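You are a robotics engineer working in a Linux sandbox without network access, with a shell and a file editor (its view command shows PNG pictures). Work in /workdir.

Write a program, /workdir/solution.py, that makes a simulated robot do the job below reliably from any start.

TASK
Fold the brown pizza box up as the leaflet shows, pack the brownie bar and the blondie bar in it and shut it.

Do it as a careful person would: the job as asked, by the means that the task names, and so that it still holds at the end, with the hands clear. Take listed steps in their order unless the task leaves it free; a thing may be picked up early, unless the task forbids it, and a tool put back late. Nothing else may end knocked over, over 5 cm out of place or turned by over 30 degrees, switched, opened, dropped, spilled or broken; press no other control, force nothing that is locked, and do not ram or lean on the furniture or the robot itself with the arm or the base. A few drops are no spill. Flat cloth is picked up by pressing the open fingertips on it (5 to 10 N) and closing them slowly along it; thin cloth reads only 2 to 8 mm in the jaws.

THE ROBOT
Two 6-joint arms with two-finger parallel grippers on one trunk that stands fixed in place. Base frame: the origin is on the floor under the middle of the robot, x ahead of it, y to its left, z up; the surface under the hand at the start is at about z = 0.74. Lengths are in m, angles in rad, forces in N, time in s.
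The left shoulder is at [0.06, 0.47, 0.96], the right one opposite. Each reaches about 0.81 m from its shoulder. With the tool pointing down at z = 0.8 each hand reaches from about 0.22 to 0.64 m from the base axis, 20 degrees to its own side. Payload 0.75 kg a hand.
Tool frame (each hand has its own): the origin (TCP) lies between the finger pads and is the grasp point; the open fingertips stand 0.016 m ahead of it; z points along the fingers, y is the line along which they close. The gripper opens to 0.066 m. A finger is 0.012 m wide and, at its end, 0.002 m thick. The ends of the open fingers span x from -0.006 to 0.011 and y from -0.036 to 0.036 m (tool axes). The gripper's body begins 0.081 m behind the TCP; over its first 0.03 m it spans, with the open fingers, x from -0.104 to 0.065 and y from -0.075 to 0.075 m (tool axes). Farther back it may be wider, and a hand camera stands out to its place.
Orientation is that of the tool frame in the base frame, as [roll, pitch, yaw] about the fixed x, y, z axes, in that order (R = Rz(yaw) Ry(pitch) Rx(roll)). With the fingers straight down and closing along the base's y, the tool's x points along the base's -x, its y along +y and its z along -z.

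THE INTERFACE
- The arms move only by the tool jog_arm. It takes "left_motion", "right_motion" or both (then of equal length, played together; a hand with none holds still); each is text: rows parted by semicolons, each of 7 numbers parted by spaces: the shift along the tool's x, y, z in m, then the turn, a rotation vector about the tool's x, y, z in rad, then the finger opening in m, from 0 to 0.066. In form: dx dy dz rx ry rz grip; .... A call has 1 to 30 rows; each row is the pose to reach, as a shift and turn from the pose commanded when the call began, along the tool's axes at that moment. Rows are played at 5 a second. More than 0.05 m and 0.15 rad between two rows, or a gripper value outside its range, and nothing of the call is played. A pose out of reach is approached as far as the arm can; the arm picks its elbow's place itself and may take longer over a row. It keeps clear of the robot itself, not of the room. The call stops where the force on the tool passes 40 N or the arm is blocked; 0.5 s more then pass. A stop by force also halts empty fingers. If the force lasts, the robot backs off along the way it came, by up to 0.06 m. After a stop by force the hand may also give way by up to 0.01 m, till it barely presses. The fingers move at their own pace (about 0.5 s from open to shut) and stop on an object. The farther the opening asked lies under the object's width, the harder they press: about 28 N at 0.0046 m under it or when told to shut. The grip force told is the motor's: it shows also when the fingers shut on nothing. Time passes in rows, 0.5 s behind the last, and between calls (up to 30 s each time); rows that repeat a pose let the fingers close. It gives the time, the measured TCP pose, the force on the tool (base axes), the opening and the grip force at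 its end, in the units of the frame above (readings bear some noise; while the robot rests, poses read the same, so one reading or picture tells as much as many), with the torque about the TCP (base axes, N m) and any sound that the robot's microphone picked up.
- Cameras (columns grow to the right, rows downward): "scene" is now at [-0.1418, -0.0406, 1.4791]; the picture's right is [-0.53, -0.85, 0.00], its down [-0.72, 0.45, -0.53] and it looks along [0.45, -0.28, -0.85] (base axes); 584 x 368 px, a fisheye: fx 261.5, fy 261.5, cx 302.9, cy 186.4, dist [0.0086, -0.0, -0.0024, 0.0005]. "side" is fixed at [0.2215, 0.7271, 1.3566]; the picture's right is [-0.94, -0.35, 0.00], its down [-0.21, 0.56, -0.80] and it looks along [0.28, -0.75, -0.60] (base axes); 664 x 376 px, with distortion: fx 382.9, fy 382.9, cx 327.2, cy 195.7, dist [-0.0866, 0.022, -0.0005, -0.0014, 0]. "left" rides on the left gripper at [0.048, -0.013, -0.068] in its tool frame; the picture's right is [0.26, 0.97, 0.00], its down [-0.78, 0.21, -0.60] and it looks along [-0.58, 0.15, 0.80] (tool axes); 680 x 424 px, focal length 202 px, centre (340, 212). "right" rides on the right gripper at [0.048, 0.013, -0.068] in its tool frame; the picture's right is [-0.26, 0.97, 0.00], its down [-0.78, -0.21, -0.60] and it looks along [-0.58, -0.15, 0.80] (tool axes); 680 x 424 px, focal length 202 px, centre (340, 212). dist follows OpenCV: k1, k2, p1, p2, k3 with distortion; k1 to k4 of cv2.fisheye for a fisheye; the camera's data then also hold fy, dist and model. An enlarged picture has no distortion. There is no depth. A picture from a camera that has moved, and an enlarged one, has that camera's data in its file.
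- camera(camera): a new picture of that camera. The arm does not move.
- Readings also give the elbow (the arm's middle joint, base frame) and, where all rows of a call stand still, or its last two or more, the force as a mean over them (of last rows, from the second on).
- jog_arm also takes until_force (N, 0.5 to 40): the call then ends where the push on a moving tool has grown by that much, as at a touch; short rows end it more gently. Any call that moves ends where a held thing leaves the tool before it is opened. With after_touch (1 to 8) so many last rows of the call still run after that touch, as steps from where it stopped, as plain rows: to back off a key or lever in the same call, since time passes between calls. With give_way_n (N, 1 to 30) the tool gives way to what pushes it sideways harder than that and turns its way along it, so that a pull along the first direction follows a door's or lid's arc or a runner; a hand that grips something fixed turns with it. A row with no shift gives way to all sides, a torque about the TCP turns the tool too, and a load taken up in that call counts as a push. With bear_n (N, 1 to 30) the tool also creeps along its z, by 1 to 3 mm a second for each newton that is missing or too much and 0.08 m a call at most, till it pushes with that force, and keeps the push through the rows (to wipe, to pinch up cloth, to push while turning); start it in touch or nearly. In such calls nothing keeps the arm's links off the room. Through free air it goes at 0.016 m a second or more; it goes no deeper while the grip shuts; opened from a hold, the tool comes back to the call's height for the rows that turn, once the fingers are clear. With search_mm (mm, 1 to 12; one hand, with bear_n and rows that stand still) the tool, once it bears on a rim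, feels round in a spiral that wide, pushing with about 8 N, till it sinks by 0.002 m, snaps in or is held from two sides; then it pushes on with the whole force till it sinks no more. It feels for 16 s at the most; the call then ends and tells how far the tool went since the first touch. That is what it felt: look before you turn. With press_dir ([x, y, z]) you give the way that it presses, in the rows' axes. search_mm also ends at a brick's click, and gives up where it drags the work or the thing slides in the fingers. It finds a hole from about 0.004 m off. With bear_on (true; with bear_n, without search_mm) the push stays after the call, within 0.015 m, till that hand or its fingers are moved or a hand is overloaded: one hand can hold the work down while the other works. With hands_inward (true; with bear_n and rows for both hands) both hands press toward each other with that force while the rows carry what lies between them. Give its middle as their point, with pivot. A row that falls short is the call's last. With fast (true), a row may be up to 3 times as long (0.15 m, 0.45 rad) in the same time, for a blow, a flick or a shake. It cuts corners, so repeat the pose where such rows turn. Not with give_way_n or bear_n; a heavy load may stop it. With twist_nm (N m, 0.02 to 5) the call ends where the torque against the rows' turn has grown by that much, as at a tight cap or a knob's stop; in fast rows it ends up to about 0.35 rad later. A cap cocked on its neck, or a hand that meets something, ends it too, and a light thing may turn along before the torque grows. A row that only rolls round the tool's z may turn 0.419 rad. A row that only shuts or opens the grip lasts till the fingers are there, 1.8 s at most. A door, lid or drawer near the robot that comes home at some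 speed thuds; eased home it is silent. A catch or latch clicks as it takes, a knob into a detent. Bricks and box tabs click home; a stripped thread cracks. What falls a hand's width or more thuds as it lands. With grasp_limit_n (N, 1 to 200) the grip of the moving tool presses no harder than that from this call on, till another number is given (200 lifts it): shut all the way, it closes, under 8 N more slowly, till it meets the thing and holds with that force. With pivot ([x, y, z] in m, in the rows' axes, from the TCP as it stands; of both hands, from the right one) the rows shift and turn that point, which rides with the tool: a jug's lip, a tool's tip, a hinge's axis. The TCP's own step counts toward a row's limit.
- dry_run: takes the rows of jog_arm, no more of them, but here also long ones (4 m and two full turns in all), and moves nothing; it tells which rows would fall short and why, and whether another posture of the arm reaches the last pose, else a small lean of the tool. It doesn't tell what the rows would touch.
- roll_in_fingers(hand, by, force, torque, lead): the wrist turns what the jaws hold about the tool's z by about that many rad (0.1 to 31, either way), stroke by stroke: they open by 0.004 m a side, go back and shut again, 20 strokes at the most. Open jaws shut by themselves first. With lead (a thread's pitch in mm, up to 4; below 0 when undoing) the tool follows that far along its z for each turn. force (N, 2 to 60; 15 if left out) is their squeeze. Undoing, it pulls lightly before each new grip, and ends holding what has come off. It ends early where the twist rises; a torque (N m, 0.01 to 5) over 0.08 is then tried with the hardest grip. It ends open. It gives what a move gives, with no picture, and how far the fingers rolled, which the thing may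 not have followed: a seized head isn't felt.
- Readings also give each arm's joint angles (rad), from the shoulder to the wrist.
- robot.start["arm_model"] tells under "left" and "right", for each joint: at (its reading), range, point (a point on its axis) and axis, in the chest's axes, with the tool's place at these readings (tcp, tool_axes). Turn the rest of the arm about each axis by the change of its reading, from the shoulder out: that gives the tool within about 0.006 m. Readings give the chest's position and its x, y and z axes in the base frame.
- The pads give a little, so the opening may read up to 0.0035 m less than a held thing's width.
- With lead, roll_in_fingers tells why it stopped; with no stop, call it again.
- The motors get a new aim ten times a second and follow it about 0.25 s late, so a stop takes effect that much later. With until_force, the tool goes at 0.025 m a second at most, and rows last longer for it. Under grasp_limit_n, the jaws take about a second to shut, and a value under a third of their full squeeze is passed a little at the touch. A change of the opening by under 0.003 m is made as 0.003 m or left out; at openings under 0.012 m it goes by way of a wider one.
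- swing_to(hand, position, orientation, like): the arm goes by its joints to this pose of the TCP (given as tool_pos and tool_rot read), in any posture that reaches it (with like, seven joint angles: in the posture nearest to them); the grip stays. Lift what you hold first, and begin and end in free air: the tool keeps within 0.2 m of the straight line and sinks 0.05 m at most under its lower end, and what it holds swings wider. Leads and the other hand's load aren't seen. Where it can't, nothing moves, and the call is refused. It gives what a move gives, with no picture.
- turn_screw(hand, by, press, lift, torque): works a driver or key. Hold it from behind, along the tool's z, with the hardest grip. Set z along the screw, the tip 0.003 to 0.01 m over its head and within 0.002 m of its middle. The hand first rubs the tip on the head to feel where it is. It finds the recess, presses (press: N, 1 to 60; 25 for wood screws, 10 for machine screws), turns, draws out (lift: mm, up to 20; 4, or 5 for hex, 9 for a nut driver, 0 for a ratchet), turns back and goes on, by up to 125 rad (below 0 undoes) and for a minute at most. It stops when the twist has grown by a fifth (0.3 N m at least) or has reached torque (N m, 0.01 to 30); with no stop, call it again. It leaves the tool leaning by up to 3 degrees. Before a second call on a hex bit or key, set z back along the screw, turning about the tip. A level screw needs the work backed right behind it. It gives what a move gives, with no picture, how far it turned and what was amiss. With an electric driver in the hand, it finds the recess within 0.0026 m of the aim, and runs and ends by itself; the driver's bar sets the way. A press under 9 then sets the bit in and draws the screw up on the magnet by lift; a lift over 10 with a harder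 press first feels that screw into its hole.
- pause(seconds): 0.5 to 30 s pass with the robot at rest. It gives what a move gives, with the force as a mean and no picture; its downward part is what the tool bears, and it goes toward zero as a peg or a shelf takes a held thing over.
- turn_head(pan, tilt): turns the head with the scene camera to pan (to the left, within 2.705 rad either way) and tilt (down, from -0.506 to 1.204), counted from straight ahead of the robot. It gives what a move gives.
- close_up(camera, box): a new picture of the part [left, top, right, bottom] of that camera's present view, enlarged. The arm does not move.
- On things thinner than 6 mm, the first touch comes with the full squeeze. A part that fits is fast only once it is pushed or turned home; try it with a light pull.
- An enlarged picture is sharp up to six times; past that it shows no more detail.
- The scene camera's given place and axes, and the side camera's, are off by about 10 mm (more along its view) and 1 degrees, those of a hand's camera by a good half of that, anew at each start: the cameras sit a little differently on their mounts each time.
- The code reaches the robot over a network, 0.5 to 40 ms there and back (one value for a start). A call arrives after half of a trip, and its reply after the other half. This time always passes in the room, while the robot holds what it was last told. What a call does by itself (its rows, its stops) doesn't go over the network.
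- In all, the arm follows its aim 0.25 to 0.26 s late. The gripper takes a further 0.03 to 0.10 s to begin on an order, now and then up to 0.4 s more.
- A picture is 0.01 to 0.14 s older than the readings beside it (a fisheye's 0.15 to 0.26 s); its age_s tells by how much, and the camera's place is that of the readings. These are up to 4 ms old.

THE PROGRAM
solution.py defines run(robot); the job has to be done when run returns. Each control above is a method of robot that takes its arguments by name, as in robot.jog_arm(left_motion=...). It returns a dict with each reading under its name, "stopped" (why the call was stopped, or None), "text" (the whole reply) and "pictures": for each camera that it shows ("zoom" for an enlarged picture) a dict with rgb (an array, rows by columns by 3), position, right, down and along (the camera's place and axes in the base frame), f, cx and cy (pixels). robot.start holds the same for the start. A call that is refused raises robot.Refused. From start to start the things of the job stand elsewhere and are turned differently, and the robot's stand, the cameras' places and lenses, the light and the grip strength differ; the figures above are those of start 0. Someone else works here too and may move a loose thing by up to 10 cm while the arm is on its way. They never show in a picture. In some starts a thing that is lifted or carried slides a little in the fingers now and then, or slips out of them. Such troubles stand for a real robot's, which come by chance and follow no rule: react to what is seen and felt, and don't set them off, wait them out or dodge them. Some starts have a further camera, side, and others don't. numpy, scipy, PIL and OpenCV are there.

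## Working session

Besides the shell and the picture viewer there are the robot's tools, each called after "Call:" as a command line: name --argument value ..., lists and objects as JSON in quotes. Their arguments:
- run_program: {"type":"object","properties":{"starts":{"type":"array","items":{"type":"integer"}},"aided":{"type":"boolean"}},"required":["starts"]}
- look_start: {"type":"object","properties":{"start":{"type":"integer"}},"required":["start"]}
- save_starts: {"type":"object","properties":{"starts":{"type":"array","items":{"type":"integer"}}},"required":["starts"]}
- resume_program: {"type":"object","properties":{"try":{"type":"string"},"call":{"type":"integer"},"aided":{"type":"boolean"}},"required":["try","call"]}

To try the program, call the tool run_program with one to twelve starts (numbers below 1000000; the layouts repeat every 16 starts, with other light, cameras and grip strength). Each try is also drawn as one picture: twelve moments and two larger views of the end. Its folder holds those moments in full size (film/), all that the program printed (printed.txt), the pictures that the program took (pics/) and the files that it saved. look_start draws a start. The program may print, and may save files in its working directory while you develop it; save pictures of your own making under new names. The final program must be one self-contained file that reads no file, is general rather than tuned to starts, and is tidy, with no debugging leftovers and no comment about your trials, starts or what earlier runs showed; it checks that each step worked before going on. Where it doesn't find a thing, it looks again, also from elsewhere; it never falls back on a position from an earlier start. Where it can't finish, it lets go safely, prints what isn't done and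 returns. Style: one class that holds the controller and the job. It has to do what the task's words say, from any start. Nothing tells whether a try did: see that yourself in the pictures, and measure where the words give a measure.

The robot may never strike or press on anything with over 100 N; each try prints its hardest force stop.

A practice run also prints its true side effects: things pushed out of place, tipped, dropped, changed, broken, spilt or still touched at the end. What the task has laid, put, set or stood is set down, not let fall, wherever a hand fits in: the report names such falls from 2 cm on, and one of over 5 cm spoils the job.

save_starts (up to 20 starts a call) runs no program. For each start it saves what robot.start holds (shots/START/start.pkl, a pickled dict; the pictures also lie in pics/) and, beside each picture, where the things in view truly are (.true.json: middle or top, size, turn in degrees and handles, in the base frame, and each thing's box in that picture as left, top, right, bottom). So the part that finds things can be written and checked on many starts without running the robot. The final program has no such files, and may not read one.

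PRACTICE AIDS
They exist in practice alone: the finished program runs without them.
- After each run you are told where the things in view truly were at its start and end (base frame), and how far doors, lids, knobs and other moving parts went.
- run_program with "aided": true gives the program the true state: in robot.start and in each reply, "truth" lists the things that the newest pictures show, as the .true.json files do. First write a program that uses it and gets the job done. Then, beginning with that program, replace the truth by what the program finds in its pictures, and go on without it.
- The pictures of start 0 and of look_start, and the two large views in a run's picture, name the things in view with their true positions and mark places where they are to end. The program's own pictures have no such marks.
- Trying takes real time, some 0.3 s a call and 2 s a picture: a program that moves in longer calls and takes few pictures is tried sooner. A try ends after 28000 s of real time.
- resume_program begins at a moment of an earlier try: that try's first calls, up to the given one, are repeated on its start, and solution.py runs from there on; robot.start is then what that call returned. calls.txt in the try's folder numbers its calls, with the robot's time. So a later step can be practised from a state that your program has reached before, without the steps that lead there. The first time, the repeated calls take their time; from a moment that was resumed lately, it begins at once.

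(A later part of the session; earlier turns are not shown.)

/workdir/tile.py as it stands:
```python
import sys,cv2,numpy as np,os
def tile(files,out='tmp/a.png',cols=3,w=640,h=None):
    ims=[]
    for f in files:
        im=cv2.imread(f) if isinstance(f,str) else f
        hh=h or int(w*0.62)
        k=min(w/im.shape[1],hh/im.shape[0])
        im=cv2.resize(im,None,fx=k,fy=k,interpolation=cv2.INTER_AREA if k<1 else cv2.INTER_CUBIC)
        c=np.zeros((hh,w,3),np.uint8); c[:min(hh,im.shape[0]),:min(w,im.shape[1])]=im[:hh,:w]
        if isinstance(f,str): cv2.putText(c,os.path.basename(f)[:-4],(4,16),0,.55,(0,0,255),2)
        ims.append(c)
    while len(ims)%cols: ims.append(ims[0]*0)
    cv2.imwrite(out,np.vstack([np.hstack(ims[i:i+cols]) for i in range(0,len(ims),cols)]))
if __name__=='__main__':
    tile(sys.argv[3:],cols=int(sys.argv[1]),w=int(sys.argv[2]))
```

```bash
cd /workdir; grep -v "^KEY" runs/047_start5/printed.txt | cut -c1-220 | sed -n 14,95p; cat vis.py
```

```text
adjusted 37 [6, 6]  BOX [1.9 0.7 0.6]
   [ 1.1 -0.3  0.7 -1.8 -1.   1.3] [-3.9  3.4  6.1] [-0.5 -1.1  0.1]
   [-0.9 -0.3  0.4  1.   1.7 -1.2] [ 1.5  4.  -3.5] [-0.4 -0.4 -0.6]
brownie 0.89 [ 275. -300.   10.] 
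   true-seen [ 9. -1. -1.]
gap 49 
blondie 0.89 [ 443. -312.   30.] 
   true-seen [10.  0. -1.]
gap 51 
  fit#46 look 315/334  dbox [ 6.5 -1.3 -4.1] true-fit [2.5 2.3 0.1] 
  fit#55 look 315/328  dbox [ 6.3 -0.1 -3.2] true-fit [2.7 2.1 0.3] 
  fit#64 look 309/326  dbox [ 6.3  0.  -2.8] true-fit [2.7 3.  0.5] 
CHECKPOINT stage0 call 65 t 110.1
  fit#73 look 307/323  dbox [ 5.6 -0.8 -2.6] true-fit [2.4 2.8 0.4] 
  fit#82 look 310/327  dbox [ 5.4 -0.5 -2.1] true-fit [2.6 3.5 0.4] 
  fit#88 pry 268/296  dbox [ 0.9  2.  -0.1] true-fit [ 2.4 -0.5  0.5] 
level 1.4  BOX [ 2.5 -0.6  0.5]
caught err [-0.2 -3.9  1.5] 
lift err [-1.6 -4.  -6.4] NS=19 BOX [ 4.5 -1.6  1.1]
scoop err [-5.1  0.6  1.3] NS=64
  fit#94 pry 282/306  dbox [ 2.3 -1.6  0.8] true-fit [2.2 0.  0.3] NS:29/29
  fit#99 pry 143/146  dbox [-8.1  3.9  0.1] true-fit [4.1 4.2 0.2] 
level 2.2 NS=28 BOX [4.5 4.  0.2]
caught err [-0.3  0.1  5.1] FS=3
lift err [-2.7  0.6  2.7] FS=33
scoop err [0.9 1.9 2.8] FS=71
  fit#105 pry 167/182  dbox [ 1.   0.5 -0.3] true-fit [2.4 4.5 1.1] FS:33/33
  fit#109 hover 152/165  dbox [-0.9 -1.4  0.2] true-fit [2.5 3.  0.9] 
125 err [7.7 2.4 5.9] FS=110 BOX [2.8 3.3 0.9]
peak err [-0.4  0.9 -0.2] FS=142 FFE=-10 FBE=-10
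  fit#115 crease_side 170/210  dbox [ 0.5 -1.1 -0.3] true-fit [2.2 4.4 1.2] FS:84/82 FFE:-3/-1 FBE:5/-1
  fit#120 hover 321/353  dbox [-3.4 -1.8  0.4] true-fit [1.8 0.1 0.2] FS:83/82 FBE:5/-1
125 err [-4.6  0.7  0.3] FS=82 FFE=-1 FBE=-1 NS=120 BOX [2.8 0.2 0.2]
peak err [1.6 1.6 2.4] NS=141 NFE=-8 NBE=-8
  fit#127 crease_side 292/337  dbox [ 0.4 -0.7 -0.1] true-fit [3.5 0.8 0.3] FS:80/82 FFE:-1/-1 FBE:5/-1 NS:84/82 NBE:-1/-1
CHECKPOINT stage1 call 127 t 244.3
  fit#130 hover 117/175  dbox [-0.2 -2.9  0.5] true-fit [ 4.   3.7 -0.2] FFE:1/-1 FBE:5/-1 NFE:-2/-1
peak err [ 1.6  3.3 -0.3] NS=83 NFE=136 NBE=-1 BOX [4.1 3.5 0.4]
  fit#135 pinch_fold 207/271  dbox [ 2.6  0.8 -0. ] true-fit [1.5 2.7 0.4] FS:82/82 FFE:-2/-1 FBE:6/-1 NS:83/82 NFE:78/78
  fit#137 hover 194/337  dbox [-0.3  2.3  0. ] true-fit [1.8 0.3 0.4] FS:84/82 FFE:-5/-1 FBE:5/-1 NS:84/82
peak err [ 2.8 -2.3  7.6] back=2 FFE=135 NFE=78 BOX [ 3.1 -0.2  0.4] TILT 2
  fit#142 pinch_fold 131/216  dbox [ 2.2 -2.5  0.3] true-fit [0.9 3.3 0.1] FFE:78/78 FBE:-0/-1
CHECKPOINT stage2 call 142 t 292.6
  fit#144 pry 69/91  dbox [ 0.3 -0.3 -0.1] true-fit [0.6 3.6 0.3] top:-14/0 inner:15/-0
level 0.9 FFE=78 BOX [0.6 3.6 0.3]
caught err [-2.1  0.7  0.9] 
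lift err [0.1 2.7 3.8] top=14 inner=17
scoop err [-1.5 -0.4  0.7] front=10 inner=43
  fit#150 pry 84/104  dbox [ 1.8  1.  -0.6] true-fit [-1.2  2.6  0.8] front:1/0 top:-10/2 inner:32/18 FS:86/82
front up [ -1.7 -96.   70.5] front=83 top=6 inner=25 FS=78 FFE=88 NS=78 NFE=88 BOX [-1.2  2.5  0.8]
  fit#155 raise_front 213/234  dbox [-3.4 -1.3  0.8] true-fit [2.3 3.8 0. ] front:46/44 top:-11/2 inner:33/19 FS:78/78 NS:80/78 NFE:80/78
pinch [ 58.7 -74.9  57.9] front=93 top=27 inner=61 FS=82 FFE=109 NS=82 NFE=109 BOX [3.5 3.9 0.6]
pressed 0.0 [-54.6 -88.9  61.9] top=51 inner=40 FS=85 FFE=111 NS=85 NFE=111
TEXT ["right hand out of reach, approached as far as the arm can: row 1 (row 1: the arm can't take that pose from this posture; short by 0.0 m and 0.07 rad)"]
  fit#167 look 257/322  dbox [ 5.   6.8 -3.1] true-fit [7.5 6.1 0.3] front:45/45 top:90/26 inner:81/34 FS:84/82 FFE:86/80 FBE:-3/-1 NS:92/82 NFE:87/80
SETBACK the tabs did not catch front=45 top=26 inner=34 back=-0 FS=82 FFE=80 NS=82 NFE=80 BOX [7.5 5.9 0.3]
box 0.87 [419.   24.    0.3] 
  fit#178 look 296/329  dbox [ -9.8 -10.    0. ] true-fit [0.8 3.  0.3] front:51/45 top:50/26 inner:3/34 FFE:78/80 NS:83/82 NFE:88/80
  fit#181 look 359/404  dbox [-1.1  1.6  0.1] true-fit [2.1 1.2 0.2] front:40/45 top:55/26 inner:114/34 FFE:79/80 NFE:88/80
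pinch [ 59.5 -84.4  53.3] front=70 top=54 inner=60 FS=92 FFE=127 NS=92 NFE=128 BOX [3.3 0.1 0.2]
pressed 0.0 [-52.9 -87.9  57.8] top=66 inner=47 BOX [5.3 0.1 0.8]
  fit#196 look 170/400 UNSURE dbox [ 10.7 -11.6  -5.2] true-fit [ 8.5 -0.3 -3.2] front:78/52 top:89/36 inner:69/35 FS:83/82 FFE:90/82 NS:89/82 NFE:93/82
CHECKPOINT stage3 call 196 t 443.2
  fit#201 hover 21/249 UNSURE dbox [ 0.1 -5.1 -2.3] true-fit [19.2 -8.9 -6.1] front:90/42 top:90/34 inner:90/34 FS:90/82 FFE:90/79 NS:90/82 NFE:90/79
peak err [-1.2  1.3 -2.2] front=42 top=34 inner=34 FS=82 FFE=79 NS=82 NFE=79 NBE=1 BOX [ 53.3 -34.9  -2.1]
  fit#206 pinch_fold 38/360 UNSURE dbox [-0.8  8.6 -1.1] true-fit [ 57.  -49.5   0.1] front:90/42 top:90/34 inner:90/34 FS:90/82 FFE:90/79 NS:90/82 NFE:90/79 NBE:-2/1
  fit#213 hover 25/229 UNSURE dbox [ 6.5 -0.1 -1.9] true-fit [ 49.7 -40.9   0.9] front:90/42 top:90/34 inner:90/34 FS:90/82 FFE:90/79 NS:90/82 NFE:90/79 NBE:-2/1
peak err [-2.1  0.6 -1. ]  BOX [ 56.3 -40.9  -0.9]
  fit#218 pinch_fold 37/327 UNSURE dbox [-2.6  8.6 -0.7] true-fit [ 58.9 -49.5  -0.2] front:90/42 top:90/34 inner:90/34 FS:90/82 FFE:90/79 NS:90/82 NFE:90/79 NBE:-2/2
  fit#225 hover 4/239 UNSURE dbox [ 1.5 -1.6 -0.6] true-fit [ 54.8 -39.3  -0.3] front:90/42 top:90/34 inner:90/34 FS:90/82 FFE:90/79 NS:90/82 NFE:90/79 NBE:-2/2
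peak err [-3.7 -1.  -1.4] 
  fit#230 pinch_fold 40/352 UNSURE dbox [-3.6 10.4 -0.9] true-fit [ 59.9 -51.4  -0. ] front:90/42 top:90/34 inner:90/34 FS:89/82 FFE:90/79 NS:90/82 NFE:90/79 NBE:107/2
SETBACK the near back ear does not stay up 
box 0.93 [475.  -16.   -1.6] 
  fit#242 look 284/316  dbox [-15.7 -12.5   0.6] true-fit [4.7 3.5 0.5] front:84/42 top:91/34 inner:92/34 FS:83/82 FFE:86/79 FBE:-3/-1 NS:88/82 NFE:93/79 NBE:70/2
  fit#245 look 356/438  dbox [2.4 2.  0.1] true-fit [2.2 1.5 0.3] front:87/42 top:92/34 inner:92/34 FS:82/82 FFE:78/79 FBE:-2/-1 NS:85/82 NFE:89/79 NBE:-6/2
  fit#253 hover 207/242  dbox [ 1.4 -0.9  1.2] true-fit [ 3.8 -1.8  0.8] front:87/16 top:92/36 inner:92/42 FS:83/92 FFE:78/91 FBE:0/-0 NFE:89/78 NBE:-3/1
peak err [ 3.1 -1.8  1.1] front=16 top=36 inner=42 FS=92 FFE=91 NBE=149 BOX [ 4.9  1.2 -0.3]
  fit#258 pinch_fold 306/343  dbox [ 3.1  0.2 -0.6] true-fit [0.8 1.  0.8] front:87/16 top:92/36 inner:92/42 FS:90/92 FFE:78/91 NS:83/82 NFE:89/78 NBE:1/86
  fit#265 hover 238/274  dbox [-2.4  3.4  0.3] true-fit [ 2.8 -0.6  0.5] front:87/16 top:92/36 inner:92/42 FS:92/92 FFE:78/91 NS:85/82 NFE:89/78 NBE:4/86
peak err [-2.3  1.6 -1.6] NS=67 BOX [ 3.6 -1.4  0.5]
  fit#270 pinch_fold 305/334  dbox [ 2.4 -2.2  0.2] true-fit [1.2 0.8 0.3] front:87/16 top:92/36 inner:92/42 FFE:78/91 FBE:-2/-0 NS:84/69 NFE:88/78 NBE:86/89
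from dev import *
from tile import tile
import glob
class Fake:
    def __init__(s,n=8): s.start=pickle.load(open(f'/workdir/shots/{n}/start.pkl','rb'))
def draw(J,view,box,angles,reach=2,k=2):
    im=cv2.resize(view.rgb.astype(np.uint8)[:,:,::-1],None,fx=k,fy=k,interpolation=cv2.INTER_CUBIC)
    e=J.match_edges(view,box,angles,reach); A,S=panel_poses(box,angles)
    P=project(view,np.einsum('nij,nj->ni',A[e.panel],e.place)+S[e.panel])
    for p,q,sc in zip(P,e.seen,e.scale):
        if np.isfinite(p).all(): cv2.circle(im,tuple(int(x) for x in p*k),2,(255,0,0) if np.linalg.norm(p-q)*sc<1.2 else (0,0,255),-1)
    return im
```

```bash
cd /workdir; ls runs | tr '\n' ' '; for r in 028 029 030 031; do echo "== $r"; grep -v "^KEY" runs/${r}_start4/printed.txt | cut -c1-170 | tail -32; done
```

```text
002_start0 003_start0 004_start8 005_start8 006_start8 007_start8 008_start8 009_start8 010_start8 011_start8 012_start8 013_start8 014_start8 015_start8 016_start8 017_start8 018_start0 018_start4 019_start4 020_start4 021_start4 022_start4 023_start4 024_start4 025_start4 026_start4 027_start4 028_start4 029_start4 030_start4 031_start4 032_start4 033_start4 034_start4 035_start4 036_start4 037_start4 038_start4 039_start4 040_start4 041_start4 042_start4 043_start4 044_start4 045_start4 046_start4 047_start0 047_start5 047_start6 047_start9 == 028
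  fit#98 122/177  dbox [-0.8  3.9 -0.3] true-fit [-6.6  2.4  0.8] top:10/0 inner:-10/-0
lift err [-14.1  28.3   4.7] FS=86 FFE=78 FBE=-9 NS=86 NFE=77 NBE=-8 BOX [-6.7  2.8  0.8]
scoop err [ 0.1 -0.   0.7] top=13 inner=61 FFE=81
  fit#103 129/179  dbox [-0.7  0.5 -0. ] true-fit [-6.   3.4  0.7] top:10/1 inner:18/27
CHECKPOINT pried call 103 t 253.2
front 30 [  -0.1 -161.5   35.1] front=14 top=5 inner=37 FFE=78
front 60 [  -0.4 -135.4   61.5] front=39 top=9 inner=48 FS=83 NS=83
front 90 [ -0.5 -97.9  71.1] front=67 top=12 inner=58 FS=80 FFE=84 NS=80 NFE=84
front up [ -0.2 -97.2  71. ] 
  fit#110 296/345  dbox [-1.3  0.2  0.1] true-fit [-4.9  3.5  0.6] front:37/35 top:-1/1 inner:32/31 FS:80/80 FFE:78/78 FW:-4/0 NS:79/80 NFE:80/77
CHECKPOINT front call 110 t 268.5
roll 0 [ -1.4 -99.9  89.1] front=69 top=5 inner=41 FS=78 NS=78 BOX [-4.9  3.5  0.6]
roll 30 [ -1.3 -85.7  84.5] front=81 top=7 inner=47 FFE=87 NFE=87
roll 60 [ -0.9 -75.9  69.4] front=88 top=10 inner=60 FFE=92 NFE=92
roll 90 [ -0.2 -72.5  54.5] front=92 inner=77 FS=81 FFE=97 NS=81 NFE=98
roll 120 [  0.2 -72.6  51. ] inner=87
roll 150 [  2.3 -80.   38.8] top=12 inner=116 FS=86 FFE=91 NS=86 NFE=91
pinch [  3.6 -91.8  18.7] top=54 inner=125 FS=88 NS=88
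rest [  1.3 -94.   88.1] front=51 top=26 inner=71 FS=86 FFE=84 NS=86 NFE=84
CHECKPOINT rolled call 119 t 289.4
== 029
pinch [ 55.2 -92.   23.7] g 5.0 front=90.5 top=53.5 inner=126.0 FS=87.9 FFE=90.0
pinch2 [ 55.4 -92.1  23.7] g 5.0 front=90.5 top=53.8 inner=125.6 FS=88.0 FFE=90.0
CHECKPOINT pinched call 119 t 288.8
down 10 [ 55.4 -92.3  23.7] g 5.3 front=90.5 top=54.1 inner=125.4 FS=88.1 FFE=90.0
down 20 [ 55.9 -92.5  23.9] g 5.3 front=90.5 top=54.5 inner=125.0 FS=88.1 FFE=90.0
down 30 [ 56.1 -92.6  23.7] g 5.3 front=90.5 top=55.1 inner=124.4 FS=88.2 FFE=90.0
down 5 [ 56.1 -92.7  23.6] g 5.3 front=90.5 top=55.1 inner=124.4 FS=88.2 FFE=90.0
Traceback (most recent call last):
  File "solution.py", line 39, in run
    self.settle(L,tries=2); show('above',L)
    ~~~~~~~~~~~^^^^^^^^^^^
  File "/workdir/job.py", line 323, in settle
    self.play()
    ~~~~~~~~~^^
  File "/workdir/job.py", line 309, in play
    if self.call('jog_arm', **motions, **options)['stopped']:
       ~~~~~~~~~^^^^^^^^^^^^^^^^^^^^^^^^^^^^^^^^^
  File "/workdir/dev.py", line 23, in call
    s.n+=1; r=super().call(control,**a); s.absorb(r)
              ~~~~~~~~~~~~^^^^^^^^^^^^^
  File "/workdir/job.py", line 232, in call
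    reply = getattr(self.robot, control)(**arguments)
Refused: row 1 steps farther than a row can; nothing moved
== 030
left_joint angles: [0.757, 0.466, 0.0, 1.613, 0.539, 0.667, -1.25]
left_elbow: [0.197, 0.3408, 1.201]
right_tool_pos: [0.4356, -0.0975, 0.7788]
right_tool_rot: [-3.142, -0.007, 3.062]
right_force: [-1.1, 0.7, 0.3]
right_torque: [-0.05, 0.07, 0.03]
right_grip_width: 0.005
right_grip_force: 21.7
right_joint angles: [0.78, 0.841, 0.0, 1.204, 0.005, 1.101, 0.857]
right_elbow: [0.247, -0.2849, 1.116]
left joints allow a turn about the tool's z of: [1.745, -4.189]
chest position: [0.0004, -0.0001, 0.9601]
chest axes: [[1.0, 0.0, 0.0], [0.0, 1.0, 0.0], [0.0, 0.0, 1.0]]
head pan, tilt: [0.051, 0.949]
left aim-joints [ 0.9  4.1  9.5  8.9 -5.9 -4.8] clock: 293.9
left_tool_pos: [0.3083, -0.0887, 0.833]
left_tool_rot: [2.782, 0.363, 1.492]
left_force: [0.0, 2.1, 1.2]
left_torque: [0.1, 0.05, -0.02]
left_grip_width: 0.0
left_grip_force: 16.0
left_jo
above [-64.4 -89.8  77. ] g 0.0 front=90.5 top=54.2 inner=125.3 FS=88.2 FFE=90.0
touch [-65.  -86.5  56.6] g 0.0 front=90.5 top=54.2 inner=125.2 FS=88.2 FFE=90.0
press 6 [-64.9 -85.1  54.4] g 0.0 front=90.5 top=54.3 inner=125.2 FS=88.2 FFE=90.0
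press 12 [-64.7 -85.7  54. ] g 0.0 front=90.5 top=54.9 inner=124.6 FS=88.3 FFE=90.0
press 18 [-64.6 -85.8  54.3] g 0.0 front=90.5 top=55.1 inner=124.4 FS=88.3 FFE=90.0
press 24 [-64.4 -85.7  54.2] g 0.0 front=90.4 top=55.5 inner=124.1 FS=88.3 FFE=90.0
press 30 [-64.4 -85.6  54.2] g 0.0 front=90.4 top=55.7 inner=123.9 FS=88.3 FFE=90.0
press 36 [-64.3 -85.8  54. ] g 0.0 front=90.4 top=56.6 inner=123.0 FS=88.3 FFE=89.9
off [-65.1 -86.   74.9] g 0.0 front=90.4 top=56.3 inner=123.3 FS=88.3 FFE=89.9
rest [ 56.4 -94.2  88.8] g 30.4 front=85.1 top=35.3 inner=92.3 FS=88.4 FFE=89.3
== 031
above [-60.5 -87.7  78.6] g 5.0 21.7 front=90.5 top=54.2 inner=125.3 FS=88.1 FFE=90.0
touch [-65.8 -89.   56.6] g 5.0 21.6 front=90.5 top=54.2 inner=125.3 FS=88.2 FFE=90.0
CHECKPOINT touch call 122 t 295.2
light [-65.9 -89.1  56.3] g 5.9 3.6 front=90.5 top=54.4 inner=124.9 FS=88.2 FFE=90.0
press 6 [-65.9 -89.2  56.4] g 5.9 4.1 front=90.5 top=55.1 inner=124.4 FS=88.3 FFE=90.0
press 12 [-66.  -89.   56.4] g 5.9 3.7 front=90.4 top=55.6 inner=123.9 FS=88.3 FFE=90.0
press 18 [-66.1 -89.4  56. ] g 5.9 4.0 front=90.3 top=58.8 inner=120.9 FS=88.4 FFE=90.0
press 24 [-66.1 -88.7  53.8] g 6.5 2.2 front=89.9 top=88.3 inner=92.2 FS=89.2 FFE=90.0
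press 30 [-66.2 -88.3  53.6] g 6.5 2.5 front=90.1 top=90.5 inner=90.0 FS=89.3 FFE=90.0
press 36 [-66.3 -88.   53.4] g 6.5 1.8 front=90.2 top=93.0 inner=87.5 FS=89.5 FFE=90.0
g9 [-66.4 -87.9  53.4] g 10.5 0.1 front=89.5 top=91.7 inner=87.5 FS=89.5 FFE=90.0
10 [-66.2 -87.9  53. ] g 9.9 0.0 front=89.6 top=91.7 inner=87.5 FS=89.5 FFE=90.0
open [-66.2 -87.8  53. ] g 65.7 0.0 front=89.7 top=91.7 inner=87.5 FS=89.5 FFE=90.0
off [-66.9 -88.4  75.6] g 65.7 0.2 front=89.5 top=91.7 inner=87.5 FS=89.5 FFE=90.0
rest [ 56.3 -95.1  90. ] g 65.7 0.0 front=89.5 top=91.7 inner=87.5 FS=89.5 FFE=90.0
```

```bash
cd /workdir; grep -v "^KEY" runs/047_start6/printed.txt | cut -c1-200 | head -30; grep -v "^KEY" runs/047_start9/printed.txt | cut -c1-190 | sed -n 13,60p; ls runs/047_start6/pics | head -30 | tr '\n' ' '; python3 tile.py 2 680 runs/047_start6/pics/*scene.png runs/047_start6/pics/0{19,23}_right.png runs/047_start6/pics/006_left.png 2>&1 | tail -1
```

```text
box 0.67 [299.   8. -22.]  BOX [-76.    9.  -24.4]
316 of 375  BOX [24.   9.   1.6]
236 of 313 
252 of 268 
283 of 311 
200 of 237 
140 of 371 
173 of 417 
41 of 330 
181 of 372 
224 of 464 
123 of 373 
197 of 450 
SETBACK the views of the blank do not agree 
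box 0.67 [299.   4. -22.] 
318 of 358  BOX [24.  13.   1.6]
241 of 318 
250 of 266 
279 of 309 
200 of 239 
380 of 453 
217 of 454 
54 of 357 
202 of 373 
348 of 480 
93 of 342 
197 of 459 
SETBACK the views of the blank do not agree 
box 0.67 [299.   4. -22.] 
313 of 361 
250 of 297 
adjusted 82 [6, 6]  BOX [ 2.4  4.3 -0. ]
   [-1.5  0.  -0.3  3.4  1.8 -2.7] [  3.3   2.9 -13. ] [ 0.5  1.  -0.1]
   [ 0.  -0.2  0.4 -1.6  1.1 -1.5] [-5.9  4.7 -2.2] [ 0.9 -0.8  0.4]
brownie 0.80 [ 495. -108.   46.] 
gap 0 
brownie 0.87 [ 493.5 -108.    45. ] 
brownie 0.86 [ 492.  -106.5   45. ] 
gripped 0.0448 3.4 err [-2.1 -3.   5.4] 
down err [ 0.3 -1.1  7.6] 
  fit#52 move_bar 0/0 UNSURE dbox [0. 0. 0.] true-fit [ 2.4  4.3 -0. ] 
brownie 0.88 [ 606.  -182.5   28.5] 
gap 43 
blondie 0.89 [627. 192.   2.] 
gap 41 
  fit#67 look 293/334  dbox [4.5 7.8 4.1] true-fit [ 2.5  4.2 -0.1] 
  fit#76 look 295/335  dbox [3.8 0.5 1.4] true-fit [ 2.2  3.5 -0.4] 
379 of 406 
278 of 313 
251 of 270 
342 of 380 
224 of 250 
368 of 407 
379 of 394 
248 of 320 
382 of 409 
333 of 424 
263 of 309 
360 of 449 
adjusted 45 [6, 6]  BOX [ 1.8 -1.1 -0.5]
   [-1.6 -0.1  0.3  3.   1.9 -2.8] [  3.9   1.8 -12.4] [-0.2  0.5 -0.3]
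   [ 0.6  0.4 -0.4 -1.7  1.1 -0.8] [-5.4  4.6 -2.2] [ 0.8 -1.2  0.4]
CHECKPOINT stage0 call 104 t 170.2
  fit#109 pry 262/294  dbox [-0.6  0.   0.1] true-fit [ 3.4 -1.1 -0.5] NS:3/0
level 0.8  BOX [ 3.4 -1.2 -0.4]
caught err [-0.3 -7.2  0.6] 
lift err [-1.3 -4.8 -6.8] NS=18 BOX [ 5.4 -3.2  0.8]
scoop err [-6.3  0.1  2.2] NS=62
  fit#115 pry 269/307  dbox [ 2.8 -1.6  1. ] true-fit [ 2.6 -1.6 -0.2] NS:27/28
  fit#120 pry 136/158  dbox [-6.7  3.7  0.6] true-fit [ 2.2  2.8 -0.3] FS:2/0
level 1.0 NS=28 BOX [ 3.2  2.  -0.3]
caught err [-0.8 -4.3  7.1] FS=7
lift err [-4.6 -0.6  1.8] FS=37
scoop err [-3.4 -2.5  0.7] FS=74
  fit#126 pry 160/176  dbox [ 0.2  2.1 -0. ] true-fit [ 2.  -0.1 -0.2] FS:36/35
  fit#130 hover 162/191  dbox [-3.4 -3.   0.3] true-fit [ 1.2 -2.3 -0.5] FS:37/34 NS:28/28
125 err [ 5.2 -0.   5.4] FS=113 BOX [ 1.6 -1.9  0. ]
peak err [-1.3 -0.8  0.5] FS=140 FFE=-5 FBE=-5
000_left.json 000_left.png 000_right.json 000_right.png 000_scene.json 000_scene.png 000_side.json 000_side.png 005_scene.json 005_scene.png 007_left.json 007_left.png 010_left.json 010_left.png 012_left.json 012_left.png 015_left.json 015_left.png 017_left.json 017_left.png 019_left.json 019_left.png 024_right.json 024_right.png 026_right.json 026_right.png 029_right.json 029_right.png 031_right.json 031_right.png AttributeError: 'NoneType' object has no attribute 'shape'
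```

```bash
cd /workdir; P=runs/047_start6/pics; python3 tile.py 2 680 $P/005_scene.png $P/007_left.png $P/024_right.png $P/026_right.png
```

```text
(no output)
```

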